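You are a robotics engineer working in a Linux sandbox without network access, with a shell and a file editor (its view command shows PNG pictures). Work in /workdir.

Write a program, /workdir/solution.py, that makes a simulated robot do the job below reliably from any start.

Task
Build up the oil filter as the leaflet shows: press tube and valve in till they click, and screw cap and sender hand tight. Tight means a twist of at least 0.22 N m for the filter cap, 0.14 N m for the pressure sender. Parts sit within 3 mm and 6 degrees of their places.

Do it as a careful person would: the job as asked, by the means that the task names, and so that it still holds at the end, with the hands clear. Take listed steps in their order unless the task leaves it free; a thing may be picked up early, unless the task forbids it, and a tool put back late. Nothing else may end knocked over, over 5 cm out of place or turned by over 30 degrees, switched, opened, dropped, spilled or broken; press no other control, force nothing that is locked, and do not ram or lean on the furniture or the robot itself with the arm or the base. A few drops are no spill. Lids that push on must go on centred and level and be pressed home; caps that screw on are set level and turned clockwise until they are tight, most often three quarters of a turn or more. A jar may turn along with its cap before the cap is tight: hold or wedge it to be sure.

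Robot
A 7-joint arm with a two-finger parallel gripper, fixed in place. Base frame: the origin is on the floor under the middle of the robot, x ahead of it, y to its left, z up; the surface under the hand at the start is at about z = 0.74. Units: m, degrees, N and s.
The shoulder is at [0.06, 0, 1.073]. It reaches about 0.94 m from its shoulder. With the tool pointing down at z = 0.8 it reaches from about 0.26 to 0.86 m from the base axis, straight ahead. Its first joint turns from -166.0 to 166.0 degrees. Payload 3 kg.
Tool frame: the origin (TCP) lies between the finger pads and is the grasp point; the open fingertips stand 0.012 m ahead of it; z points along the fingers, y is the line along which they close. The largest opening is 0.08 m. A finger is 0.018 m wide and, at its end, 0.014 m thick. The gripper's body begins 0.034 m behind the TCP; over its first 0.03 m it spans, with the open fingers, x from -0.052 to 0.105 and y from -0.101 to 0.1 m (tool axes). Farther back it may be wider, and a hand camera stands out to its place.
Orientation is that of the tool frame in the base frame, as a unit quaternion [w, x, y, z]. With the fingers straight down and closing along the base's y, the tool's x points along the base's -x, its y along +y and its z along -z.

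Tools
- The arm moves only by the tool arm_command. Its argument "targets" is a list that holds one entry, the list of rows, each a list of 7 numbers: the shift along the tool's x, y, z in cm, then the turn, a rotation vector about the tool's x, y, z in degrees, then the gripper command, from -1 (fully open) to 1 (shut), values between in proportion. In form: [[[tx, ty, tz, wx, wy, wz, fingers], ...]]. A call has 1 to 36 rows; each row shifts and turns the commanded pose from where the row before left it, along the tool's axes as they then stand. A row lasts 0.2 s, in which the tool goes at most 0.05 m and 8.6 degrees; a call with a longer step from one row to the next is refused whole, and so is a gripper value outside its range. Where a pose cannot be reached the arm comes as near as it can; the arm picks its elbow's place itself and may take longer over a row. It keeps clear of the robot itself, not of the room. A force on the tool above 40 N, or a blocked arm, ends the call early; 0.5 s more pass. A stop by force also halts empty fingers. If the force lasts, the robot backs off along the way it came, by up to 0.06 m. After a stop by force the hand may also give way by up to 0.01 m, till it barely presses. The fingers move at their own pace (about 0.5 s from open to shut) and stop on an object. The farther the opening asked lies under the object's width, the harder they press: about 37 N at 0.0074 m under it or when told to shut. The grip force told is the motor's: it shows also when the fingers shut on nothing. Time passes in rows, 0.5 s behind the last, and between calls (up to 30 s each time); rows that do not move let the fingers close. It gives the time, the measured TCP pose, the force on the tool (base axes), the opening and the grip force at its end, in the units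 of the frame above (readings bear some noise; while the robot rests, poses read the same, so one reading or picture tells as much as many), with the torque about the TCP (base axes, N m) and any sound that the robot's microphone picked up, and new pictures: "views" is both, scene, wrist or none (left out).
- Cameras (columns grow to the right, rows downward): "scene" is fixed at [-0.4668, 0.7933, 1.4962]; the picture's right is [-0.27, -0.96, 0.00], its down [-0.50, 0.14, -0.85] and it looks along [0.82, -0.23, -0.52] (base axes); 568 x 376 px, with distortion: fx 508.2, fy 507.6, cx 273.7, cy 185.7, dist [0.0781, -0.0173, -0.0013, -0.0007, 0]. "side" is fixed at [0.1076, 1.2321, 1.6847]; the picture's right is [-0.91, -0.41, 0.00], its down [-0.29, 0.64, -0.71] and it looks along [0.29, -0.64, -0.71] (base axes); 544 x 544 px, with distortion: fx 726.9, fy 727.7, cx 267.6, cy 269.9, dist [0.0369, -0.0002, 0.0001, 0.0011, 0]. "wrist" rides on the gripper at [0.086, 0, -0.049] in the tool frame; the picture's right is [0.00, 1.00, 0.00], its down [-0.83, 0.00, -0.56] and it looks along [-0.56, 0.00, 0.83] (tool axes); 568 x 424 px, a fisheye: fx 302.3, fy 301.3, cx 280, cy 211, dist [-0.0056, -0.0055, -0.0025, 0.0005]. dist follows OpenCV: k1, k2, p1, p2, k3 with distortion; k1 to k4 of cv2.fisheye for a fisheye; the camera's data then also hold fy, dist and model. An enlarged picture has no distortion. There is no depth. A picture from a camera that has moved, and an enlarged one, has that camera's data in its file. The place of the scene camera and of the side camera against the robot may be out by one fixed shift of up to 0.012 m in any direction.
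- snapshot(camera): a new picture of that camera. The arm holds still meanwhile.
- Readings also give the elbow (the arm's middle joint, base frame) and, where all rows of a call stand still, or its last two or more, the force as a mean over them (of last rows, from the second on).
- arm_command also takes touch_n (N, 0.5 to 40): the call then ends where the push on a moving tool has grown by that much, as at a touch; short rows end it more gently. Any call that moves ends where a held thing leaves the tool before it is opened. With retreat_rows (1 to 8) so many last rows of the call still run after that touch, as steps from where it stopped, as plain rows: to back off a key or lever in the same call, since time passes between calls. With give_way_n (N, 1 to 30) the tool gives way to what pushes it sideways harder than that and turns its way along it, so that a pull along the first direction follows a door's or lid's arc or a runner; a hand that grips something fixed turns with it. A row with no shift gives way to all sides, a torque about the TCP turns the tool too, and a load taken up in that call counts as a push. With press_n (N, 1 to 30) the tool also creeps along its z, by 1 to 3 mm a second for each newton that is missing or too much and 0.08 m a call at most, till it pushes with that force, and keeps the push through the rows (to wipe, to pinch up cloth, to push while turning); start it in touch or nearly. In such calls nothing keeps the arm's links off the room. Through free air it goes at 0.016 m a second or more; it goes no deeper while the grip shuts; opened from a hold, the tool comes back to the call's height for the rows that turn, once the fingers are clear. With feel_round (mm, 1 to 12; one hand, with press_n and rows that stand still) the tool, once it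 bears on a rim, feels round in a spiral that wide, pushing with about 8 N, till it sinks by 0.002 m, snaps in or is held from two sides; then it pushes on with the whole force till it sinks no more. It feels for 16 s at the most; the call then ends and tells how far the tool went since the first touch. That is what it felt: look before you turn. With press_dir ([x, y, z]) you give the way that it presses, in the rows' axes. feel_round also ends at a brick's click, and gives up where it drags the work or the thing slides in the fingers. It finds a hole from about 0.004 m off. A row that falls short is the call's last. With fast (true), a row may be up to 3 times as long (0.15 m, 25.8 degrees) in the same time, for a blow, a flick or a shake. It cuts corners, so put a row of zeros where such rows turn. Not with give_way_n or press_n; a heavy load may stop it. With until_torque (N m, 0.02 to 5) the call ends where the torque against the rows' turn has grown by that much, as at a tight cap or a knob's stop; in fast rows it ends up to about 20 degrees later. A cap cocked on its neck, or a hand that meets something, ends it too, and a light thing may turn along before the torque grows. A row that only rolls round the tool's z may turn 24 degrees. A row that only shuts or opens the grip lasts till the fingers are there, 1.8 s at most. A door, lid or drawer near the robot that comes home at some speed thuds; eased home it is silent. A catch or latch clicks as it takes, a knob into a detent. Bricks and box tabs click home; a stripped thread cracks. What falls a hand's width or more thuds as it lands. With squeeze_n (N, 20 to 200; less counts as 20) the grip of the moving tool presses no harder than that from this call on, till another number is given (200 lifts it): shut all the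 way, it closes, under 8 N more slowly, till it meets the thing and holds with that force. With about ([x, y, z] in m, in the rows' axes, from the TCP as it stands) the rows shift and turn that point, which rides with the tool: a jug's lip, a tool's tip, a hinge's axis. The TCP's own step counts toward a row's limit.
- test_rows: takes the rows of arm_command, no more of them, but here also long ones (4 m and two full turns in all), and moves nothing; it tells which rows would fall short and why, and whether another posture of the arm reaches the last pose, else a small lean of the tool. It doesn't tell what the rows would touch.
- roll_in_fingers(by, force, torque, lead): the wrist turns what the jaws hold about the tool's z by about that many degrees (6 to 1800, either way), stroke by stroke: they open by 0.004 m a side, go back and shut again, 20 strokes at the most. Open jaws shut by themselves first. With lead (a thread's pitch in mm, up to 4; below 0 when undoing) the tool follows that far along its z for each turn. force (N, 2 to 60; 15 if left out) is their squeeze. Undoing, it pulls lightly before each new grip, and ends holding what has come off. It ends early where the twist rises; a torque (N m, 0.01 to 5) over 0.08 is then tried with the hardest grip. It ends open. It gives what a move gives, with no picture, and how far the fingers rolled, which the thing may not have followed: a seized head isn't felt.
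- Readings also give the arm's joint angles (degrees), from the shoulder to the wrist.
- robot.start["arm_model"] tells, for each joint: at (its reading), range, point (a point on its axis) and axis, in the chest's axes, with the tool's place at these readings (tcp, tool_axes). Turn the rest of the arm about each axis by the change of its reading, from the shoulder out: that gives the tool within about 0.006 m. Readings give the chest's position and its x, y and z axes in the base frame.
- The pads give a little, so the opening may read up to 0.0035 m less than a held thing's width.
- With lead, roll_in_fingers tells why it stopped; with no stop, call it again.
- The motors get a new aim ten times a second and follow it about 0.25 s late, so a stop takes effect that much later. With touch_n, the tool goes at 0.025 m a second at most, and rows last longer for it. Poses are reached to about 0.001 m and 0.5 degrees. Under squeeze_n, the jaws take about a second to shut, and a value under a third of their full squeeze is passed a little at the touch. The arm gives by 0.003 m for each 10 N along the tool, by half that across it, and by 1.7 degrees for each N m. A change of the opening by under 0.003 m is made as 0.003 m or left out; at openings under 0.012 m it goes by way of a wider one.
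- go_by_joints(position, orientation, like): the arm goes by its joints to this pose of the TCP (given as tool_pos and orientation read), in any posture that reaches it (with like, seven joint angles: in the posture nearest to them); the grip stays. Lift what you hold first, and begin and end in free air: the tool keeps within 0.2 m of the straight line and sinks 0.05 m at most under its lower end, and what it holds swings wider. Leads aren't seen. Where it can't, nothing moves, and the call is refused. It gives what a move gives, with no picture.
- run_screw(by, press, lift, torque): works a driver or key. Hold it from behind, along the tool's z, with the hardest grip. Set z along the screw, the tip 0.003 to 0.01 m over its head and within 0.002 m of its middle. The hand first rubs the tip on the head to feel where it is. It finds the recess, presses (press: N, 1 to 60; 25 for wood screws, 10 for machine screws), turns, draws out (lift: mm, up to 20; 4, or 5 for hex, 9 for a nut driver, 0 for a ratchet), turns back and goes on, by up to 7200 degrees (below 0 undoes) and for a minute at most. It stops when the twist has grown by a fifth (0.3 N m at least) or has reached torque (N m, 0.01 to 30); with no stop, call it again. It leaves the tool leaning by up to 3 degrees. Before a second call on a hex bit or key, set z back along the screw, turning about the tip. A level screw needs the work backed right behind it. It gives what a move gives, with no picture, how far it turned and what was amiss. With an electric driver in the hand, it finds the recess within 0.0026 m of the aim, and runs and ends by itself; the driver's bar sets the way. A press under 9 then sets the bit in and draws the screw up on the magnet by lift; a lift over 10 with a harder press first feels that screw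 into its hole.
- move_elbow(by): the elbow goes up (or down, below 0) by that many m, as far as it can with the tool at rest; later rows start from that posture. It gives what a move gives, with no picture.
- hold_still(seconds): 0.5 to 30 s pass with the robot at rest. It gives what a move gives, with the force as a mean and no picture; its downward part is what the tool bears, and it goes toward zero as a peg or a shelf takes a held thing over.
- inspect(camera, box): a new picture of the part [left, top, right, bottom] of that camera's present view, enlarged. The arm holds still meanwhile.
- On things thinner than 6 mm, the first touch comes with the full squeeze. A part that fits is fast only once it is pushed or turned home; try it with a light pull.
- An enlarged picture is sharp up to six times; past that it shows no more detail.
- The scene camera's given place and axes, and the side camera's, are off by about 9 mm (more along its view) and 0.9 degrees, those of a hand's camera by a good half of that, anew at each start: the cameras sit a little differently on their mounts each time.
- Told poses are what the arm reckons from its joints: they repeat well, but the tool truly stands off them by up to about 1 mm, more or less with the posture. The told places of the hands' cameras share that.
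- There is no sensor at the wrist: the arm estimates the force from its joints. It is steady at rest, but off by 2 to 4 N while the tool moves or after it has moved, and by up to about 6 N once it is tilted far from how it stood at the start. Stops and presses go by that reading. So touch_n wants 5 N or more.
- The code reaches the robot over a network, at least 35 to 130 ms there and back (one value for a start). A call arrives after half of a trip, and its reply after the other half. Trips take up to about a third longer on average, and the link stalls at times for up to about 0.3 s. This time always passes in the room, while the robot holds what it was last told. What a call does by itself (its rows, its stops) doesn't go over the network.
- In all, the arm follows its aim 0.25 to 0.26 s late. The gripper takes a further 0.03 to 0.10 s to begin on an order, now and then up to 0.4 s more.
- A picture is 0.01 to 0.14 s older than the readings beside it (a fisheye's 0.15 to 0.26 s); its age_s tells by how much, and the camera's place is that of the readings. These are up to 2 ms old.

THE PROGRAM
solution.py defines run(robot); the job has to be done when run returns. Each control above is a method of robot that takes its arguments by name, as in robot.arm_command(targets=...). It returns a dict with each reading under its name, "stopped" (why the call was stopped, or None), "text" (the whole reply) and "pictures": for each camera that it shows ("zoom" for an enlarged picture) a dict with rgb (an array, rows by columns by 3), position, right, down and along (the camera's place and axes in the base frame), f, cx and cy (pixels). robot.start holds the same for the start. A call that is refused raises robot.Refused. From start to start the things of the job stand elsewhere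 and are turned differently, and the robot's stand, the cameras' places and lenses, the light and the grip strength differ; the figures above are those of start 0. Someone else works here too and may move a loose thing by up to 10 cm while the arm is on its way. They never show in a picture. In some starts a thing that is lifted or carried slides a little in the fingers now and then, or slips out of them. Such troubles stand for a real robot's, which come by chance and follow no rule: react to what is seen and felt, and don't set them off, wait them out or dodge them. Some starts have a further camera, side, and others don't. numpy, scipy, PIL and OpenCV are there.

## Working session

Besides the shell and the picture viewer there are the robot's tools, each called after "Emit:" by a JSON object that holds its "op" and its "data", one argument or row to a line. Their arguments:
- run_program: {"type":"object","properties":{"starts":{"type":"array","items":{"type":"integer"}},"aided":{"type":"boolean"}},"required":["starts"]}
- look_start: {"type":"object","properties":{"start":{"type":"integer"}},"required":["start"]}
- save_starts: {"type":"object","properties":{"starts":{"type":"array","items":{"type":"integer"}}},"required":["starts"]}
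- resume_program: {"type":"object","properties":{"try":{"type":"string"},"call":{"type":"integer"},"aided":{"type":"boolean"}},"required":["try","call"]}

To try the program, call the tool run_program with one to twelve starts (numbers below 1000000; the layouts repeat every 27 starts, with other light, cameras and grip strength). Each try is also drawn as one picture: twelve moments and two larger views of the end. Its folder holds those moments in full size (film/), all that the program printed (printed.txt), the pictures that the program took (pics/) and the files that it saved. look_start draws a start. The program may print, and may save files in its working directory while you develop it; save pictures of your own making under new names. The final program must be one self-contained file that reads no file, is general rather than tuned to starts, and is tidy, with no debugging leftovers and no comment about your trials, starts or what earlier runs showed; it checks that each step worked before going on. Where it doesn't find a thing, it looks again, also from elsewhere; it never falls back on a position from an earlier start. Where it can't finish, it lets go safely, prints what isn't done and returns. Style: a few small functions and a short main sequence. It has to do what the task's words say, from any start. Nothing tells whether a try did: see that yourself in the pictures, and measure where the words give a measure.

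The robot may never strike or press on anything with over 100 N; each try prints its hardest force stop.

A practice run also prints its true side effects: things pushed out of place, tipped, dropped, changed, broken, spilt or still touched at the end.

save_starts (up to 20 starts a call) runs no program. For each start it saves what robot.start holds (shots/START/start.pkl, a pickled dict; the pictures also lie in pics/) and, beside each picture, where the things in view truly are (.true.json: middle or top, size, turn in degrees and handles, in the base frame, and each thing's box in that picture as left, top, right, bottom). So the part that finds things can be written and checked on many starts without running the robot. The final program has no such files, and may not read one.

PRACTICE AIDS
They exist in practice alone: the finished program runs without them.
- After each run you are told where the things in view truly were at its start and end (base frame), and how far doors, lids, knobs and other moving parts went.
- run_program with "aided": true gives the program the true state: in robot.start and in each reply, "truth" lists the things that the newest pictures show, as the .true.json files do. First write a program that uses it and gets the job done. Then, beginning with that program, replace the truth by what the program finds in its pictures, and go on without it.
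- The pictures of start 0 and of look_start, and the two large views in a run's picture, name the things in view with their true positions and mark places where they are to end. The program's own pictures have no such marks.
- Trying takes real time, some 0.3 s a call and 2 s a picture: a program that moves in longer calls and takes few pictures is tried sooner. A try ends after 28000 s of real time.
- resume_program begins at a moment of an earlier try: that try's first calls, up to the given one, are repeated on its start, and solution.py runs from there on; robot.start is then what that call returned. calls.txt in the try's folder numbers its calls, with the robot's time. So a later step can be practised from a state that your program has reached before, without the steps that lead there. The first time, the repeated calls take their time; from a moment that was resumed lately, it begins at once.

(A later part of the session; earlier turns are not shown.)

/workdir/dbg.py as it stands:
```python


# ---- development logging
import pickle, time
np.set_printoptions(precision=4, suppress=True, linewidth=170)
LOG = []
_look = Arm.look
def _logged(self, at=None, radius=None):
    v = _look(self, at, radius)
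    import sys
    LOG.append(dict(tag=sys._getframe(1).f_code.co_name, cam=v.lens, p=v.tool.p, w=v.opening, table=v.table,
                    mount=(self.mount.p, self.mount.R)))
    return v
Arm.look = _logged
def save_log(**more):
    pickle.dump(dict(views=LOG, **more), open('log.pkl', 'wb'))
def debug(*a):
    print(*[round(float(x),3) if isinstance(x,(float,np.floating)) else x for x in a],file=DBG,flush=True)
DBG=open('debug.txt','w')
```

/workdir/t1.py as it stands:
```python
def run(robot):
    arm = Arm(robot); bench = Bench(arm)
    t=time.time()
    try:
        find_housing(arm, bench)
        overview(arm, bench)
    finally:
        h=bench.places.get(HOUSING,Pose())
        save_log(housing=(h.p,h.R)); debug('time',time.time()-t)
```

```bash
cd /workdir && ls && wc -l src/* && cat mk.sh && cat src/a_base.py src/b_shapes.py
```

```text
cal0.pkl
dbg.py
dev.py
devlib.py
exp_common.py
exp_fmt.py
g1.py
g2.py
g3.py
g3b.py
g4.py
k1.py
k2.py
k3.py
k4.py
lib0.py
mk.sh
mont.py
p1.py
p2.py
pics
runs
shots
solution.py
src
src_old
start0
summ.py
t1.py
v
  148 src/a_base.py
  136 src/b_shapes.py
   37 src/c_models.py
  211 src/d_view.py
   73 src/f_arm.py
  116 src/g_move.py
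   66 src/h_find.py
  787 total
cat src/[a-z]_*.py dbg.py t1.py > solution.py
from contextlib import suppress
from functools import cached_property, lru_cache
from itertools import product

import cv2
import numpy as np
from scipy import ndimage
from scipy.spatial import ConvexHull, cKDTree
from scipy.spatial.transform import Rotation

MM = 0.001
X, Y, Z = np.eye(3)


class Trouble(Exception):
    """A step did not work out."""


class NoWay(Trouble):
    """The arm cannot get where it is wanted; it has not moved."""


class NotSeen(Trouble):
    def __init__(self, name):
        super().__init__(name + " was not found")


# ---------------------------------------------------------------- geometry

def unit(v):
    v = np.asarray(v, float)
    return v / np.linalg.norm(v, axis=-1, keepdims=True)


def turn(axis, degrees):
    return Rotation.from_rotvec(unit(axis) * np.radians(degrees)).as_matrix()


def heading(degrees):
    return np.array([np.cos(np.radians(degrees)), np.sin(np.radians(degrees)), 0.0])


def bearing(v):
    return float(np.degrees(np.arctan2(v[1], v[0])))


def angle_between(a, b):
    return float(np.degrees(np.arccos(np.clip(unit(a) @ unit(b), -1, 1))))


def frame(z, x):
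    """The axes whose third is z and whose first is as near to x as can be."""
    z = unit(z)
    x = unit(x - z * (z @ x))
    return np.column_stack([x, np.cross(z, x), z])


class Pose:
    """A place p and axes R; pose @ pose chains them, pose @ points maps points."""

    def __init__(self, p=(0, 0, 0), R=np.eye(3)):
        self.p, self.R = np.array(p, float), np.array(R, float)

    def __matmul__(self, other):
        if isinstance(other, Pose):
            return Pose(self.p + self.R @ other.p, self.R @ other.R)
        return np.asarray(other) @ self.R.T + self.p

    @property
    def inv(self):
        return Pose(-self.R.T @ self.p, self.R.T)

    @property
    def z(self):
        return self.R[:, 2]

    def shifted(self, by):
        return Pose(self.p + by, self.R)

    def nudged(self, step):
        """Shifted by step[:3] and turned about its own place by the rotation vector step[3:]."""
        return Pose(self.p + step[:3], Rotation.from_rotvec(step[3:]).as_matrix() @ self.R)

    def step_to(self, other):
        return np.r_[other.p - self.p, Rotation.from_matrix(other.R @ self.R.T).as_rotvec()]


def hand_axes(yaw, tilt=0.0):
    """Fingers down with the camera facing along yaw, then tipped forward by tilt."""
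    return turn(Z, yaw) @ turn(Y, -tilt) @ np.diag([-1.0, 1.0, -1.0])


# ---------------------------------------------------------------- kinematics

class Kinematics:
    def __init__(self, start):
        model, chest = start["arm_model"], np.array(start["chest position"])
        self.zero = np.radians(model["at"])
        self.low, self.high = np.radians(model["range"]).T
        self.points, self.axes = np.array(model["point"]) + chest, unit(model["axis"])
        tool_axes = Rotation.from_matrix(np.array(model["tool_axes"]).T).as_matrix()
        self.tool = Pose(np.array(model["tcp"]) + chest, tool_axes)
        self.shoulder = self.points[1]

    def chain(self, q):
        """The tool's pose, and a point and the axis of each joint."""
        turns = Rotation.from_rotvec(self.axes * (q - self.zero)[:, None]).as_matrix()
        link, points, axes = Pose(), [], []
        for point, axis, R in zip(self.points, self.axes, turns):
            points.append(link @ point)
            axes.append(link.R @ axis)
            link = link @ Pose(point - R @ point, R)
        return link @ self.tool, np.array(points), np.array(axes)

    def margin(self, q):
        """Degrees left to the nearest joint limit."""
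        return float(np.degrees(np.minimum(q - self.low, self.high - q).min()))

    def solve(self, goal, q, ease=True):
        """Joint angles near q that reach the goal, or None; ease lets them drift off their limits."""
        weights = np.r_[1, 1, 1, 0.3, 0.3, 0.3]
        for i in range(60):
            tool, points, axes = self.chain(q)
            error = tool.step_to(goal) * weights
            if np.linalg.norm(error) < 2e-4 and (i > 14 or not ease):
                return q
            J = np.vstack([np.cross(axes, tool.p - points).T, axes.T]) * weights[:, None]
            inverse = J.T @ np.linalg.inv(J @ J.T + 1e-4 * np.eye(6))
            step = inverse @ error
            if ease and i < 14:
                push = np.maximum(0, self.low + 0.6 - q) - np.maximum(0, q - self.high + 0.6)
                push[[2, 4]] -= q[[2, 4]] * [0.25, 0.05]
                step += push - inverse @ (J @ push)
            q = np.clip(q + step * min(1, 0.4 / np.abs(step).max()), self.low, self.high)
        return None

    def posture(self, goal):
        """An elbow-up posture for the goal, or None."""
        wrist = goal.p - 0.2 * goal.z - self.shoulder
        if np.linalg.norm(wrist) > 0.8:
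            return None
        q = np.radians([bearing(wrist), 15, 0, 115, 0, 50, 0])
        tool = self.chain(q)[0]
        upright = Rotation.align_vectors([tool.z], [goal.z])[0].as_matrix()
        offset = tool.R.T @ upright @ goal.R[:, 0]
        middle = (self.low[6] + self.high[6]) / 2
        q[6] = (np.arctan2(offset[1], offset[0]) - middle + np.pi) % (2 * np.pi) - np.pi + middle
        return self.solve(goal, np.clip(q, self.low, self.high))


# ---------------------------------------------------------------- shapes (given in mm, kept in m)

class Round:
    """A cone or cylinder about an upright axis. rims names the edges worth seeking:
    0 its foot, 1 its top, s its sides, b the mouth of its bore."""

    def __init__(self, z0, z1, r0, r1=None, bore=0.0, at=(0, 0), rims="", colour=None):
        self.z0, self.z1, self.r0, self.bore = z0 * MM, z1 * MM, r0 * MM, bore * MM
        self.r1 = self.r0 if r1 is None else r1 * MM
        self.at, self.rims, self.colour = np.array([*at, 0]) * MM, rims, colour
        self.outline = np.vstack([circle(self.at + self.z0 * Z, self.r0)[0], circle(self.at + self.z1 * Z, self.r1)[0]])

    def distance(self, P):
        """About how far the points lie outside (below 0: inside)."""
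        r, z = np.hypot(P[..., 0] - self.at[0], P[..., 1] - self.at[1]), P[..., 2]
        side = r - np.interp(z, [self.z0, self.z1], [self.r0, self.r1])
        if self.bore:
            side = np.maximum(side, self.bore - r)
        return outside(side, np.maximum(self.z0 - z, z - self.z1))

    def edges(self, eye):
        """Points on the edges as seen from the eye, and the edges' directions there."""
        circles = {"0": (self.r0, self.z0), "1": (self.r1, self.z1), "b": (self.bore, self.z1)}
        found = [circle(self.at + z * Z, r) for key, (r, z) in circles.items() if key in self.rims]
        to_eye = eye - self.at
        slope = (self.r1 - self.r0) / (self.z1 - self.z0)
        cosine = (self.r0 + slope * (to_eye[2] - self.z0)) / np.hypot(*to_eye[:2])
        if "s" in self.rims and abs(cosine) < 1:
            for sign in (-1, 1):
                out = heading(bearing(to_eye) + sign * np.degrees(np.arccos(cosine)))
                found.append(line(self.at + self.z0 * Z + self.r0 * out, self.at + self.z1 * Z + self.r1 * out))
        return found


class Prism:
    """An upright prism on convex corners that run anticlockwise."""

    def __init__(self, z0, z1, corners, rims="", colour=None):
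        self.z0, self.z1, self.rims, self.colour = z0 * MM, z1 * MM, rims, colour
        self.corners = np.c_[np.array(corners) * MM, np.zeros(len(corners))]
        self.normals = unit(np.cross(np.roll(self.corners, -1, 0) - self.corners, Z))
        self.outline = np.vstack([self.corners + self.z0 * Z, self.corners + self.z1 * Z])

    def distance(self, P):
        side = np.max([P @ normal - corner @ normal for corner, normal in zip(self.corners, self.normals)], axis=0)
        return outside(side, np.maximum(self.z0 - P[..., 2], P[..., 2] - self.z1))

    def edges(self, eye):
        found = []
        for a, b in zip(self.corners, np.roll(self.corners, -1, 0)):
            ends = {"0": (a + self.z0 * Z, b + self.z0 * Z), "1": (a + self.z1 * Z, b + self.z1 * Z),
                    "s": (a + self.z0 * Z, a + self.z1 * Z)}
            found += [line(*ends[key]) for key in self.rims]
        return found


class Hoop:
    """A level ring of round cord that lies on z = 0."""

    def __init__(self, radius, cord, colour):
        self.radius, self.cord, self.colour = radius * MM, cord * MM, colour
        self.outline = Round(0, 2 * cord, radius + cord).outline

    def distance(self, P):
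        return np.hypot(np.hypot(P[..., 0], P[..., 1]) - self.radius, P[..., 2] - self.cord) - self.cord

    def edges(self, eye):
        P, T = circle(self.cord * Z, self.radius)
        return [(P + side * self.cord * unit(np.cross(T, eye - P)), T) for side in (-1, 1)]


def outside(side, end):
    return np.hypot(np.maximum(side, 0), np.maximum(end, 0)) + np.minimum(np.maximum(side, end), 0)


def block(x0, x1, y0, y1, z0, z1, **look):
    return Prism(z0, z1, [(x0, y0), (x1, y0), (x1, y1), (x0, y1)], **look)


def hexagon(z0, z1, across_flats, **look):
    return Prism(z0, z1, [heading(60 * k)[:2] * across_flats / np.sqrt(3) for k in range(6)], **look)


def circle(centre, radius):
    a = np.linspace(0, 2 * np.pi, int(np.clip(radius / MM * 4, 24, 90)), endpoint=False)
    out = np.c_[np.cos(a), np.sin(a), 0 * a]
    return centre + radius * out, np.cross(Z, out)


def line(a, b):
    count = int(np.clip(np.linalg.norm(b - a) / (1.5 * MM), 1, 40))
    share = (np.arange(count)[:, None] + 0.5) / count
    return a + share * (b - a), np.tile(unit(b - a), (count, 1))


def lattice(low, high, step):
    return np.stack(np.meshgrid(*[np.arange(a, b, step) for a, b in zip(low, high)], indexing="ij"), -1)


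class Shape:
    """A thing made of such pieces."""

    def __init__(self, *pieces):
        self.pieces = pieces
        self.outline = np.vstack([piece.outline for piece in pieces])
        self.middle = (self.outline.min(0) + self.outline.max(0)) / 2
        self.radius = np.linalg.norm(self.outline - self.middle, axis=1).max()

    def distance(self, P):
        return np.min([piece.distance(P) for piece in self.pieces], axis=0)

    def trace(self, P, rays, steps=16):
        """Follows the rays from the points: where each comes nearest to the shape, and how near."""
        nearest, gap = P, np.full(len(P), np.inf)
        for _ in range(steps):
            d = self.distance(P)
            nearest, gap = np.where(((d < gap) & (gap > 0))[:, None], P, nearest), np.minimum(d, gap)
            P = P + rays * (np.maximum(d, 0) + 0.5 * MM)[:, None]
        return nearest, gap

    def hides(self, P, eye):
        rays = unit(eye - P)
        return self.trace(P + 0.8 * MM * rays, rays)[1] < -0.05 * MM

    @cached_property
    def skin(self):
        """Points all over the surface."""
        step = max(3 * MM, self.radius / 25)
        P = lattice(self.outline.min(0) - step / 2, self.outline.max(0) + step, step).reshape(-1, 3)
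        P = P[np.abs(self.distance(P)) < 0.6 * step]
        for _ in range(2):
            slope = np.column_stack([self.distance(P + e) - self.distance(P - e) for e in np.eye(3) * 1e-4])
            P = P - unit(slope + 1e-12) * self.distance(P)[:, None]
        return np.vstack([P, self.outline])
```

```bash
cd /workdir && cat src/c_models.py src/d_view.py
```

```text
# ---------------------------------------------------------------- the things of the job

HOUSING = Shape(block(-61.5, 115, -54.6, 54.6, 0, 6, rims="1", colour="navy"),
                Round(6, 40, 38, bore=25, rims="1", colour="grey"),
                Round(40, 52.3, 27.3, bore=25, rims="1b", colour="grey"),
                Round(6, 34, 25, bore=6.6, rims="b", colour="grey"),
                Round(6, 33.7, 15, bore=5.2, at=(80, 0), rims="1b", colour="grey"),
                block(36, 68, -9, 9, 6, 27, colour="grey"))
BOARD = Shape(block(-40, 118, -45, 45, 0, 16, rims="01s"),
              block(-30, 30, 16.2, 21.6, 16, 24, rims="1"), block(-30, 30, -21.6, -16.2, 16, 24, rims="1"),
              Round(15.9, 16.01, 5.3, at=(58, 0), rims="1"), Round(15.9, 16.01, 4.7, at=(98, -24), rims="1"))
TUBE = Shape(Round(0, 10, 5.5, rims="0s", colour="cream"), Round(10, 60, 8.9, rims="s", colour="cream"),
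             Round(60, 72.5, 9, bore=4.5, rims="0s", colour="cream"), Round(72.5, 74, 9, 7.7, bore=4.5, colour="cream"))
ELEMENT = Shape(Round(0, 3, 22.8, bore=10, rims="0", colour="black"), Round(3, 59, 22.4, bore=10, rims="s", colour="brown"),
                Round(59, 62, 22.8, bore=10.5, rims="01s", colour="black"))
VALVE = Shape(Round(0, 9, 4.2, rims="s", colour="brass"), Round(9, 11, 11, rims="0", colour="brass"),
              Round(11, 19, 10, colour="spring"), Round(19, 21.2, 10.9, rims="01", colour="brass"))
RING = Shape(Hoop(30, 2, colour="green"))
CAP = Shape(Round(0, 8.5, 33.2, bore=28, rims="01s", colour="black"), Round(8.5, 66, 32.3, bore=28, rims="s", colour="black"),
            Round(66, 72, 32.3, 30.5, colour="black"), Round(72, 77, 30.5, 25.8, rims="1", colour="black"),
            hexagon(77, 93, 27, rims="01s", colour="black"))
SENDER = Shape(Round(0, 9.2, 4.4, rims="s", colour="brass"), hexagon(9.2, 20.2, 24, rims="01s", colour="brass"),
               Round(20.2, 25.2, 10.3, rims="1s", colour="brass"), Round(25.2, 42, 9.45, rims="s", colour="blue"),
               Round(42, 49, 6.45, rims="1s", colour="blue"))

PALM = Shape(block(-19, 19, -101, 101, -45, -34), block(-24, 24, -101, 101, -60, -45), block(-32, 32, -101, 101, -105, -60),
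        block(-52, -19, -15, 15, -82, -45), block(74, 114, -14, 14, -82, -41), block(30, 55, -8, 8, -105, -75),
        block(55, 80, -8, 8, -92, -60), block(-27, 27, -88, 0, -140, -108), Round(-270, -105, 48))


@lru_cache(maxsize=None)
def fingers(opening):
    half = opening / 2 / MM
    return Shape(*[block(-9, 9, *sorted([side * (half + a), side * (half + b)]), z0, z1)
                   for side in (-1, 1) for a, b, z0, z1 in ((0, 14, -8, 12), (3, 20, -17, -8), (8, 28, -36, -17))])


# ---------------------------------------------------------------- pictures

CAMERA = Pose([0.086, 0, -0.049], frame(np.array([-0.5617, 0, 0.8273]), Y))

# Colours against that of the table, as logarithms: brightness, red over green, green over blue; then their spreads.
COLOURS = {"wood": (-0.1, 0.0, 0.0, 0.3, 0.05, 0.06), "white": (0.5, -0.2, -0.28, 0.2, 0.05, 0.07),
           "grey": (-0.25, -0.23, -0.3, 0.35, 0.06, 0.08), "black": (-0.9, -0.22, -0.3, 0.3, 0.08, 0.1),
           "navy": (-0.45, -0.42, -0.52, 0.25, 0.07, 0.08), "blue": (-0.2, -0.65, -0.8, 0.35, 0.15, 0.15),
           "green": (-0.2, -0.55, 0.0, 0.25, 0.2, 0.1), "cream": (0.15, -0.17, -0.15, 0.3, 0.05, 0.07),
           "brass": (-0.2, -0.02, 0.35, 0.35, 0.07, 0.17), "brown": (-0.8, 0.08, 0.3, 0.35, 0.08, 0.2),
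           "spring": (-0.2, -0.1, 0.0, 0.35, 0.08, 0.2)}


def tones(rgb):
    r, g, b = np.moveaxis(np.log(np.float32(rgb) + 10), -1, 0)
    return np.stack([(r + g + b) / 3, r - g, g - b], -1)


def lens_pixels(lens, P):
    """Where points, given in the camera's frame, show in its picture."""
    if lens.get("model") == "fisheye":
        r = np.hypot(P[..., :1], P[..., 1:2]) + 1e-9
        angle = np.arctan2(r, P[..., 2:])
        flat = P[..., :2] * (angle * np.polyval([*lens["dist"][::-1], 1], np.minimum(angle ** 2, 2)) / r)
    else:
        flat = P[..., :2] / np.maximum(P[..., 2:], 1e-3)
    return flat * [lens["f"], lens.get("fy", lens["f"])] + [lens["cx"], lens["cy"]]


class View:
    """A picture of the hand's camera, with the hand's pose and opening, the camera's mount and the table's tones."""

    def __init__(self, picture, tool_pos, opening, mount, table):
        self.lens, self.rgb, self.opening, self.table = picture, picture["rgb"], opening, table
        axes = np.column_stack([picture[key] for key in ("right", "down", "along")])
        self.tool = Pose(tool_pos, Rotation.from_matrix(axes).as_matrix() @ CAMERA.R.T)
        self.camera = self.tool @ mount

    def pixels(self, P, mount=None):
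        return lens_pixels(self.lens, (self.camera if mount is None else self.tool @ mount).inv @ P)

    def cover(self, things, margin):
        """The mask of the pixels that these shapes take up in these poses."""
        mask = np.zeros(self.rgb.shape[:2], np.uint8)
        for shape, pose in things:
            for piece in shape.pieces:
                corners = pose @ piece.outline
                spots = self.pixels(np.vstack([corners, (corners[:, None] + corners[:8]).reshape(-1, 3) / 2]))
                cv2.fillConvexPoly(mask, cv2.convexHull(np.int32(spots.clip(-1e4, 1e4))), 1)
        return cv2.dilate(mask, np.ones((2 * margin + 1,) * 2)) > 0

    @cached_property
    def colours(self):
        """How likely each pixel is of each of the COLOURS; all 0 where the hand is in the way, and on the border."""
        means, spreads = np.float32(list(COLOURS.values())).reshape(-1, 2, 3).transpose(1, 0, 2)
        own = tones(cv2.GaussianBlur(self.rgb, (0, 0), 0.7)) - self.table
        likely = (1 + (((own[:, :, None] - means) / spreads) ** 2).sum(-1) / 8) ** -5.5 / spreads.prod(1)
        likely /= likely.sum(-1, keepdims=True)
        likely[self.cover([(fingers(self.opening), self.tool)], 6)] = 0
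        likely[(self.rgb.max(-1) < 6)] = 0
        likely[[0, -1]] = likely[:, [0, -1]] = 0
        return likely

    def spots(self, P):
        """The rows and columns of the points' pixels."""
        u, v = np.moveaxis(self.pixels(P) + 0.5, -1, 0).astype(int)
        return v.clip(0, self.rgb.shape[0] - 1), u.clip(0, self.rgb.shape[1] - 1)

    @cached_property
    def soft(self):
        return cv2.GaussianBlur(np.log(np.float32(self.rgb) + 25), (0, 0), 0.9)

    def contrast(self, spots, normals, reach):
        """How sharply the colour changes at each pixel along the normals, from -reach to reach."""
        along = np.arange(-reach - 1, reach + 2)[None, :, None] * normals[:, None]
        total = 0
        for side in (-1.5, 0, 1.5):
            grid = np.float32(spots[:, None] + along + side * normals[:, None, ::-1] * [1, -1])
            total += cv2.remap(self.soft, grid[..., 0], grid[..., 1], cv2.INTER_LINEAR, borderMode=cv2.BORDER_REPLICATE)
        return np.linalg.norm(total[:, 2:] - total[:, :-2], axis=2) / 6


# ---------------------------------------------------------------- fitting a shape to edges

def visible_edges(shape, pose, view, mount, others):
    """Points on the shape's edges that the view shows, and their directions, in the shape's frame."""
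    eye = (view.tool @ mount).p
    found = [edge for piece in shape.pieces for edge in piece.edges(pose.inv @ eye)]
    P, T = (np.vstack(column) for column in zip(*found))
    spots = view.pixels(pose @ P, mount)
    keep = ((spots > 4) & (spots < np.array(view.rgb.shape[1::-1]) - 5)).all(1)
    for blocker, place in ((shape, pose), (fingers(view.opening), view.tool), *others):
        keep[keep] = ~blocker.hides(place.inv @ (pose @ P[keep]), place.inv @ eye)
    return P[keep], T[keep]


class Track:
    """The contrast across a shape's edges in one view, and how the edges move with the parameters."""

    def __init__(self, shape, scene, x, view, spread, others):
        pose, mount = scene(x)
        P, T = visible_edges(shape, pose, view, mount, others)
        self.slopes = np.zeros((len(P), len(x)))
        if not len(P):
            return
        spots = view.pixels(pose @ P, mount)
        normals = unit(view.pixels(pose @ (P + 1e-4 * T), mount) - spots)[:, ::-1] * [1, -1]
        for k, dx in enumerate(np.eye(len(x)) * 1e-3):
            moved, remounted = scene(x + dx)
            self.slopes[:, k] = ((view.pixels(moved @ P, remounted) - spots) * normals).sum(1) * 1e3
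        self.sigma = max(1.0, spread * view.lens["f"] / np.linalg.norm(view.camera.p - pose @ shape.middle))
        reach = int(3 * self.sigma + 3)
        self.offsets = np.arange(-reach, reach + 1)
        contrast = view.contrast(spots, normals, reach)
        peaks = ndimage.maximum_filter1d(contrast, 5, axis=1)
        self.strength = (contrast / (peaks + 1e-6)) ** 6 * peaks ** 2 / (peaks ** 2 + 0.04 ** 2)

    def pull(self, step):
        """Where each edge point is drawn to (pixels), and how firmly."""
        near = self.strength * np.exp(-0.5 * ((self.offsets - (self.slopes @ step)[:, None]) / self.sigma) ** 2)
        total = near.sum(1) + 1e-9
        return near @ self.offsets / total, total / (total + 0.5) / self.sigma ** 2

    def found(self, step):
        near = np.abs(self.offsets - (self.slopes @ step)[:, None]) < 1.6
        return (self.strength * near).max(1) > 0.3


def align(shape, scene, size, views, spread, others=(), rounds=6):
    """Moves a shape's edges onto those of the pictures.

    scene(x) gives the shape's pose and the camera's mount for `size` parameters x, which are 0 at the first guess
    and about 1 at the most; spread (m) is how far the edges may be off at first. Others may hide the shape.
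    Returns the pose, the mount and the share of the edges that were found.
    """
    x, score = np.zeros(size), 0.0
    for blur in np.geomspace(spread, 0.25 * MM, rounds):
        tracks = [Track(shape, scene, x, view, blur, others) for view in views]
        tracks = [track for track in tracks if len(track.slopes)]
        if not tracks:
            return *scene(x), 0.0
        step = np.zeros(size)
        for _ in range(6):
            A, b = np.eye(size) * 0.5, -0.5 * x
            for track in tracks:
                aim, weight = track.pull(step)
                A = A + track.slopes.T @ (track.slopes * weight[:, None])
                b = b + track.slopes.T @ (aim * weight)
            step = np.linalg.solve(A, b)
        x = x + step
        score = np.concatenate([track.found(step) for track in tracks]).mean()
    return *scene(x), score


# ---------------------------------------------------------------- seeking a shape by its colours

def template(shape, pose, eye, count):
    """About so many points that the eye sees on the shape and just beside it: the points, the colours of the
    pieces there, and whether they are on it."""
    sight = Pose(eye, frame(pose @ shape.middle - eye, X))
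    outline = sight.inv @ (pose @ shape.outline)
    flat, margin = outline[:, :2] / outline[:, 2:], 3 * MM + shape.radius / 8
    low, high = flat.min(0) - margin / outline[:, 2].min(), flat.max(0) + margin / outline[:, 2].min()
    flat = lattice(low, high, np.sqrt((high - low).prod() / 500)).reshape(-1, 2)
    P = (pose.inv @ sight) @ (np.c_[flat, np.ones(len(flat))] * outline[:, 2].min())
    P, gap = shape.trace(P, unit(P - pose.inv @ eye))
    chosen = np.flatnonzero((gap < 0) | (gap > 2 * MM) & (gap < 2 * MM + margin))
    chosen = chosen[np.argsort(np.arange(len(chosen)) * 0.618034 % 1)[:count]]
    colours = np.array([list(COLOURS).index(piece.colour) for piece in shape.pieces])
    nearest = np.argmin([piece.distance(P[chosen]) for piece in shape.pieces], axis=0)
    return pose @ P[chosen], colours[nearest], gap[chosen] < 0


def likeness(shape, pose, shifts, views, count):
    """How well the views' colours suit the shape in this pose with each of the shifts: 1 at the best."""
    suits, seen = np.zeros((2, len(shifts))), np.zeros((2, len(shifts)))
    for view in views:
        P, colours, on = template(shape, pose, view.camera.p, count)
        rows, columns = view.spots(shifts[:, None] + P)
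        sides = np.float32([on, ~on]) / np.maximum([[on.sum()], [(~on).sum()]], 1)
        suits += sides @ view.colours[rows, columns, colours].T
        seen += sides @ (view.colours[rows, columns, 0] > 0).T
    on, beside = suits / np.maximum(seen, 0.5 * len(views))
    return on - beside


def scan(shape, rest, yaws, cells, views, best=3):
    """The likeliest poses of a shape that rests like this on one of the cells, with their likeness."""
    def search(cells, yaws, count):
        middle = cells.mean(0)
        poses = [Pose(middle, turn(Z, yaw)) @ rest for yaw in yaws]
        scores = np.array([likeness(shape, pose, cells - middle, views, count) for pose in poses])
        return scores.max(0), np.asarray(yaws)[scores.argmax(0)]

    own = sorted({list(COLOURS).index(piece.colour) for piece in shape.pieces})
    probes = rest @ shape.skin[::len(shape.skin) // 12] * 0.8
    hints = sum(view.colours[..., own].sum(-1)[view.spots(cells[:, None] + probes)].mean(1) for view in views)
    cells = cells[np.argsort(-hints)[:3000]]
    rough, found = search(cells, yaws[::2], 60)[0], []
    around = lattice([-4, -4, 0], [5, 5, 1], 1).reshape(-1, 3)
    for _ in range(best):
        peak = cells[rough.argmax()]
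        rough[np.linalg.norm(cells - peak, axis=1) < shape.radius] = -1
        near = peak + around * shape.radius / 8
        scores, turns = search(near, yaws, 120)
        near, yaw = near[scores.argmax()] + around * shape.radius / 40, turns[scores.argmax()]
        scores, turns = search(near, yaw + np.arange(-8, 9, 4) * (len(yaws) > 1), 250)
        found.append((scores.max(), Pose(near[scores.argmax()], turn(Z, turns[scores.argmax()])) @ rest))
    return sorted(found, key=lambda entry: -entry[0])
```

```bash
cd /workdir && cat src/f_arm.py src/g_move.py src/h_find.py dbg.py t1.py dev.py devlib.py p2.py
```

```text
# ---------------------------------------------------------------- the arm

OPEN = 0.08
ROW_UNITS = np.repeat([100, 180 / np.pi], 3)


class Arm:
    """The robot's controls. pose is where the tool is, aim where it has been told to be."""

    def __init__(self, robot):
        self.robot, self.kin = robot, Kinematics(robot.start)
        self.lens, self.mount, self.opening = robot.start["pictures"]["wrist"], CAMERA, OPEN
        seen = tones(self.lens["rgb"]).reshape(-1, 3)
        warmth = seen[:, 1] + seen[:, 2]
        self.table = np.median(seen[warmth > np.percentile(warmth, 97) - 0.25], axis=0)
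        self.note(robot.start)
        self.aim = self.pose

    def note(self, reply):
        w, x, y, z = reply["orientation"]
        self.pose = Pose(reply["tool_pos"], Rotation.from_quat([x, y, z, w]).as_matrix())
        self.q, self.width = np.radians(reply["joint angles"]), reply["width"]
        self.force, self.torque = np.array(reply["force"]), np.array(reply["wrist_torque"])
        self.stopped, self.text = reply["stopped"], reply["text"]

    def follow(self, poses, **options):
        """Leads the tool through the poses, one a row, till they end or it is stopped."""
        rows = []
        for pose in poses:
            row = np.round((self.aim.step_to(pose).reshape(2, 3) @ self.aim.R).ravel() * ROW_UNITS, 2)
            self.aim = self.aim @ Pose().nudged(row / ROW_UNITS)
            rows.append([*row.tolist(), float(np.clip(1 - 2 * self.opening / OPEN, -1, 1))])
        for i in range(0, len(rows), 36):
            self.note(self.robot.arm_command(targets=[rows[i:i + 36]], **options))
            if self.stopped:
                break
        if self.stopped or "press_n" in options:
            self.aim = self.pose

    def line(self, goal, pace=0.03, spin=7.0, rest=0, **options):
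        """Moves the tool straight to the goal, by at most pace (m) and spin (degrees) a row."""
        whole = self.aim.step_to(goal)
        count = int(max(np.linalg.norm(whole[:3]) / pace, np.degrees(np.linalg.norm(whole[3:])) / spin)) + 1
        self.follow([self.aim.nudged(whole * k / count) for k in range(1, count + 1)] + [goal] * rest, **options)

    def shift(self, by, pace=0.03, **options):
        self.line(self.aim.shifted(by), pace, **options)

    def swing(self, goal, q):
        """Moves by the joints to the goal, in the posture q."""
        x, y, z, w = Rotation.from_matrix(goal.R).as_quat().tolist()
        self.note(self.robot.go_by_joints(position=goal.p.tolist(), orientation=[w, x, y, z],
                                          like=np.degrees(q).tolist()))
        self.aim = self.pose if self.stopped else goal

    def grip(self, opening, squeeze=200):
        self.opening = opening
        self.follow([self.aim] * 3, squeeze_n=squeeze)

    def look(self, at=None, radius=None):
        """A picture of the hand's camera: all that it sees, or enlarged round a point."""
        if at is None:
            picture = self.robot.snapshot(camera="wrist")["pictures"]["wrist"]
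        else:
            seen = (self.pose @ self.mount).inv @ at
            middle = lens_pixels(self.lens, seen)
            half = max(45, self.lens["f"] * np.arctan2(radius, np.linalg.norm(seen)))
            size = np.array(self.lens["rgb"].shape[1::-1])
            box = np.r_[np.clip(middle - half, 0, size - 20), np.clip(middle + half, 20, size)]
            picture = self.robot.inspect(camera="wrist", box=box.round().astype(int).tolist())["pictures"]["zoom"]
        return View(picture, self.pose.p, round(self.width, 3), self.mount, self.table)


# ---------------------------------------------------------------- moving among the things

HOVER = 0.07


class Bench:
    """What is known of the table: its height, the places of the things, points on whatever else is on it,
    and the bounds within which there is no wall."""

    def __init__(self, arm):
        self.height, self.places, self.clutter = 0.74, {}, np.zeros((0, 3))
        hand = arm.pose @ PALM.outline
        start = np.vstack([circle(np.zeros(3), 0.3)[0], *[hand + 0.03 * heading(45 * k) for k in range(8)]])
        self.bounds = ConvexHull(start[:, :2])

    def cells(self, low, high, step, place=Pose()):
        return (place @ lattice([*low, 0], [*high, step], step)[:, :, 0]) * [1, 1, 0] + self.height * Z

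    def widen(self, view):
        """Takes in the bare table that the view shows."""
        cells = self.cells((-1.2, -1.2), (1.2, 1.2), 0.01)
        bare = ndimage.binary_erosion(view.colours[..., 0][view.spots(cells)] > 0.6, iterations=3)
        self.bounds = ConvexHull(np.vstack([self.bounds.points[self.bounds.vertices], cells[bare][:, :2]]))

    def room(self, P):
        """How far the points stay off the table and the bounds."""
        walls = self.bounds.equations
        return min(P[:, 2].min() - self.height, -(P[:, :2] @ walls[:, :2].T + walls[:, 2]).max())

    def others(self, *shapes):
        return [(shape, pose) for shape, pose in self.places.items() if shape not in shapes]

    def cloud(self, *without):
        return np.vstack([self.clutter, *[pose @ shape.skin for shape, pose in self.others(*without)]])

    def gap(self, shape, pose, cloud):
        """How far the shape stays off these and the cloud's points."""
        local = pose.inv @ cloud
        local = local[((local > shape.outline.min(0) - 0.03) & (local < shape.outline.max(0) + 0.03)).all(1)]
        return shape.distance(local).min(initial=self.room(pose @ shape.outline))

    def hand_room(self, tool, opening, cloud):
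        """The room round the hand beyond the least that it needs."""
        return min(self.gap(PALM, tool, cloud) - 5 * MM, 3 * self.gap(fingers(opening), tool, cloud))

    def arm_room(self, joints, cloud):
        balls = np.vstack([np.linspace(joints[3], joints[5], 8), joints[6]])
        return np.linalg.norm(cloud[::5, None] - balls, axis=2).min(initial=self.room(balls)) - 0.075


def comfort(arm, bench, tool, opening, cloud, lift=HOVER):
    """How well the hand can come straight down to this pose: below 0 not at all, 1 with room to spare."""
    room = 1.0
    for height in np.arange(0, lift + 0.02, 0.02):
        room = min(room, bench.hand_room(tool.shifted(height * Z), opening, cloud) / 0.012)
        if room < 0:
            return room
    above = arm.kin.posture(tool.shifted(lift * Z))
    q = None if above is None else arm.kin.solve(tool, above, ease=False)
    if q is None:
        return -1.0
    slack = (min(arm.kin.margin(q), arm.kin.margin(above)) - 4) / 12
    return min(room, slack, bench.arm_room(arm.kin.chain(q)[1], cloud) / 0.02)


def way_is_free(arm, bench, start, end, cloud, load):
    """Whether the arm, and the load (shape and pose in the tool's frame), stay clear from posture to posture."""
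    for q in np.linspace(start, end, int(np.abs(end - start).max() / 0.07) + 2):
        tool, joints, _ = arm.kin.chain(q)
        rooms = [bench.hand_room(tool, OPEN, cloud), bench.arm_room(joints, cloud)]
        if min(rooms + [bench.gap(shape, tool @ held, cloud) for shape, held in load]) < 0.012:
            return False
    return True


def raised(tool, height):
    """The pose that much higher, and drawn towards the robot where that is much."""
    return tool.shifted(height * Z - max(0, height - 0.05) * 0.6 * heading(bearing(tool.p)))


def travel(arm, bench, goal, load=()):
    """Takes the tool to the goal, going over the things by no more than is needed."""
    cloud = bench.cloud(*[shape for shape, _ in load])
    for up, down in sorted(product((0, 0.05, 0.1, 0.17, 0.25), repeat=2), key=sum):
        start, end = raised(arm.aim, up), raised(goal, down)
        first, last = arm.kin.solve(start, arm.q, ease=False), arm.kin.posture(end)
        if first is None or last is None or not way_is_free(arm, bench, first, last, cloud, load):
            continue
        if up:
            arm.line(raised(arm.aim, min(up, 0.05)))
            arm.line(start)
        arm.swing(end, last)
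        if down and not arm.stopped:
            arm.line(raised(goal, min(down, 0.05)))
            arm.line(goal)
        if arm.stopped:
            raise Trouble("the arm was stopped on its way: " + arm.stopped)
        return
    raise NoWay("there is no free way for the arm")


def go_to_see(arm, bench, target, distance, side=0, pitch=56, shape=None):
    """Points the camera at the target, from about so many degrees to the side and above; the shape may lie there."""
    cloud = bench.cloud()
    for more_side, more_pitch in sorted(product(range(-120, 121, 30), (0, 12, -12, 24, -24)),
                                        key=lambda more: abs(more[0]) + 2 * abs(more[1])):
        tool = Pose(R=hand_axes(bearing(target) + side + more_side, 55.8 - pitch - more_pitch))
        eye = target - distance * (tool @ CAMERA).z
        tool = tool.shifted(eye - tool @ CAMERA.p)
        if any(other.hides(place.inv @ target[None], place.inv @ eye)[0] for other, place in bench.others(shape)):
            continue
        if bench.hand_room(tool, OPEN, cloud) > 0.02 and comfort(arm, bench, tool, OPEN, cloud, 0) > 0.4:
            return travel(arm, bench, tool)
    raise NoWay("there is no place to look from")


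# ---------------------------------------------------------------- finding the things

def calibrate(arm, housing, views, spread):
    """Fits the housing's pose and the camera's mount together."""
    def scene(x):
        return (housing.nudged(np.r_[x[:3] * 0.01, 0, 0, x[3] * 0.1]),
                CAMERA.nudged(drift + np.r_[x[4:7] * 0.005, x[7:] * 0.01]))

    drift = CAMERA.step_to(arm.mount)
    return align(HOUSING, scene, 10, views, spread, rounds=8)


def sweep(arm, bench):
    """Views from where the hand is, and from other places over the table."""
    yield arm.look()
    for side in (0, -30, 30, -60, 60, -15, 15, -45, 45):
        middle = bench.bounds.points[bench.bounds.vertices].mean(0)
        try:
            go_to_see(arm, bench, 0.68 * heading(bearing(middle) + side) + bench.height * Z, 0.46, pitch=60)
        except NoWay:
            continue
        yield arm.look()


def spot_housing(bench, view):
    bench.widen(view)
    cells = bench.cells((-0.9, -0.9), (0.9, 0.9), 0.01)
    cells = cells[np.abs(np.linalg.norm(cells[..., :2], axis=2) - 0.6) < 0.3]
    score, guess = scan(HOUSING, Pose(-HOUSING.middle * [1, 1, 0]), range(0, 360, 15), cells, [view])[0]
    debug("spot", score, guess.p, bearing(guess.R[:, 0]))
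    if score < 0.38:
        raise NotSeen("the housing")
    return guess


def measure_housing(arm, bench, guess):
    """Takes the housing's pose and the camera's mount from pictures from several sides."""
    go_to_see(arm, bench, guess @ HOUSING.middle, 0.36, pitch=60)
    guess, views = spot_housing(bench, arm.look()), []
    for distance, side, pitch in ((0.33, 0, 42), (0.25, 75, 52), (0.25, -75, 52), (0.21, 0, 68), (0.36, 0, 60)):
        go_to_see(arm, bench, guess @ HOUSING.middle, distance, side, pitch)
        views.append(arm.look(guess @ HOUSING.middle, 0.11))
        guess, mount, score = calibrate(arm, guess, views, 0.006 if len(views) == 1 else 0.003)
        debug("  cal", score, guess.p, bearing(guess.R[:, 0]), CAMERA.step_to(mount) * 1000)
        if score < 0.5:
            raise NotSeen("the housing")
    arm.mount, bench.height, bench.places[HOUSING] = mount, guess.p[2], guess


def find_housing(arm, bench):
    for view in sweep(arm, bench):
        with suppress(NoWay, NotSeen):
            return measure_housing(arm, bench, spot_housing(bench, view))
    raise NotSeen("the housing")


def overview(arm, bench):
    views = []
    for along, pitch in ((-0.15, 60), (0.04, 72), (0.22, 60)):
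        target = bench.places[HOUSING] @ np.array([along, 0, 0])
        go_to_see(arm, bench, target + 0.05 * heading(bearing(target)), 0.43, pitch=pitch, shape=HOUSING)
        views.append(arm.look())
        bench.widen(views[-1])
    return views


# ---- development logging
import pickle, time
np.set_printoptions(precision=4, suppress=True, linewidth=170)
LOG = []
_look = Arm.look
def _logged(self, at=None, radius=None):
    v = _look(self, at, radius)
    import sys
    LOG.append(dict(tag=sys._getframe(1).f_code.co_name, cam=v.lens, p=v.tool.p, w=v.opening, table=v.table,
                    mount=(self.mount.p, self.mount.R)))
    return v
Arm.look = _logged
def save_log(**more):
    pickle.dump(dict(views=LOG, **more), open('log.pkl', 'wb'))
def debug(*a):
    print(*[round(float(x),3) if isinstance(x,(float,np.floating)) else x for x in a],file=DBG,flush=True)
DBG=open('debug.txt','w')
def run(robot):
    arm = Arm(robot); bench = Bench(arm)
    t=time.time()
    try:
        find_housing(arm, bench)
        overview(arm, bench)
    finally:
        h=bench.places.get(HOUSING,Pose())
        save_log(housing=(h.p,h.R)); debug('time',time.time()-t)
import pickle,glob,json,time,os,sys
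for f in sorted(glob.glob('src/[a-h]_*.py')): exec(compile(open(f).read(),f,'exec'))
from mont import montage
np.set_printoptions(precision=2,suppress=True,linewidth=170)
exec(open('devlib.py').read())
def table_of(rgb):
    t=tones(rgb).reshape(-1,3); return np.median(t[t[:,1]+t[:,2]>0.35],axis=0)
def draw(view,items,mount=None,scale=2,im=None,col=(0,0,255),others=()):
    if mount is None: mount=view.tool.inv@view.camera
    if im is None: im=cv2.resize(view.rgb[...,::-1],None,fx=scale,fy=scale,interpolation=cv2.INTER_CUBIC)
    for shape,pose in items:
        P,T=visible_edges(shape,pose,view,mount,others)
        for u in view.pixels(pose@P,mount):
            cv2.circle(im,tuple(int(round(c*8)) for c in (u+0.5)*scale-0.5),6,col,-1,cv2.LINE_AA,3)
    return im
def flip(im): return im[::-1,::-1].copy()
def startview(s):
    d=pickle.load(open(f'shots/{s}/start.pkl','rb')); p=d['pictures']['wrist']
    return View(p,d['tool_pos'],0.08,CAMERA,table_of(p['rgb']))
PAL=dict(wood=(90,130,170),white=(255,255,255),grey=(130,130,130),black=(20,20,20),navy=(130,50,0),blue=(255,150,0),green=(0,255,0),cream=(255,150,255),brass=(0,230,255),brown=(0,0,200),spring=(200,255,200))
def classes(v): return np.uint8(v.colours@np.array([PAL[k] for k in COLOURS]))
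def truths(s):
    th={}
    for f in glob.glob(f'shots/{s%27}/pics/*.true.json'):
        for t in json.load(open(f))['things']: th[t['name']]=t
    return th
def backproject(view,uv,z):
    from scipy.optimize import least_squares
    c=view.camera; g=c.p+c.z*(z-c.p[2])/c.z[2]
    r=least_squares(lambda x:view.pixels(np.r_[x,z])-uv,g[:2]); return np.r_[r.x,z]
H0=Pose([0.44139,0.49112,0.73955],turn(Z,-44.44))
M0=CAMERA.nudged(np.array([-4.38,-3.92,1.86,-3.41,4.92,-7.43])*MM)
def debug(*a): print(*[round(float(x),3) if isinstance(x,(float,np.floating)) else x for x in a])
def load(path):
    D=pickle.load(open(path+'/log.pkl','rb'))
    D['views']=[(d['tag'],View(d['cam'],d['p'],d['w'],Pose(*d['mount']),d['table'])) for d in D['views']]
    return D
class FakeRobot:
    def __init__(s,k): s.start=pickle.load(open(f'shots/{k%27}/start.pkl','rb')); s.start.setdefault('stopped',None); s.start.setdefault('text','')
exec(open('dev.py').read())
from scipy.optimize import least_squares
for s in (18,1,2,5,6,7,12,19,22):
    D=load(f'runs/034_start{s}'); H=Pose(*D['housing'])
    V=[v for t,v in D['views'] if t=='measure_housing' and v.lens.get('model')!='fisheye'][-5:]
    M=Pose(*pickle.load(open(f'runs/034_start{s}/log.pkl','rb'))['views'][-1]['mount'])
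    off=np.array([v.tool.inv@v.lens['position']-CAMERA.p for v in V])*1e3
    print(s,'told cam offset',off.mean(0),off.std(0))
    obs=[]
    for v in V:
        p,_,sc=align(HOUSING,lambda x:(H.nudged(x*np.r_[[0.01]*3,[0.05]*3]),M),6,[v],0.003)
        obs.append((v.tool@M).inv@p)
        if s in(6,12,1): print('    ',round(sc,2),H.step_to(p)*1e3)
    def res(x,full=False):
        h=H.nudged(np.r_[x[:3],0,0,x[3]]); m=CAMERA.nudged(x[4:])
        r=np.array([h.step_to(v.tool@m@o) for v,o in zip(V,obs)])
        if full: return r*1e3
        return np.r_[(r/np.r_[[0.0006]*3,[0.004]*3]).ravel(),x[4:7]/0.006,x[7:]/0.008]
    x=least_squares(res,np.zeros(10)).x
    print('   H',(H.p+x[:3])*1e3,round(bearing(H.R[:,0])+np.degrees(x[3]),2),'mount',x[4:]*1e3,'rms',np.sqrt((res(x,True)**2).mean(0)))
```

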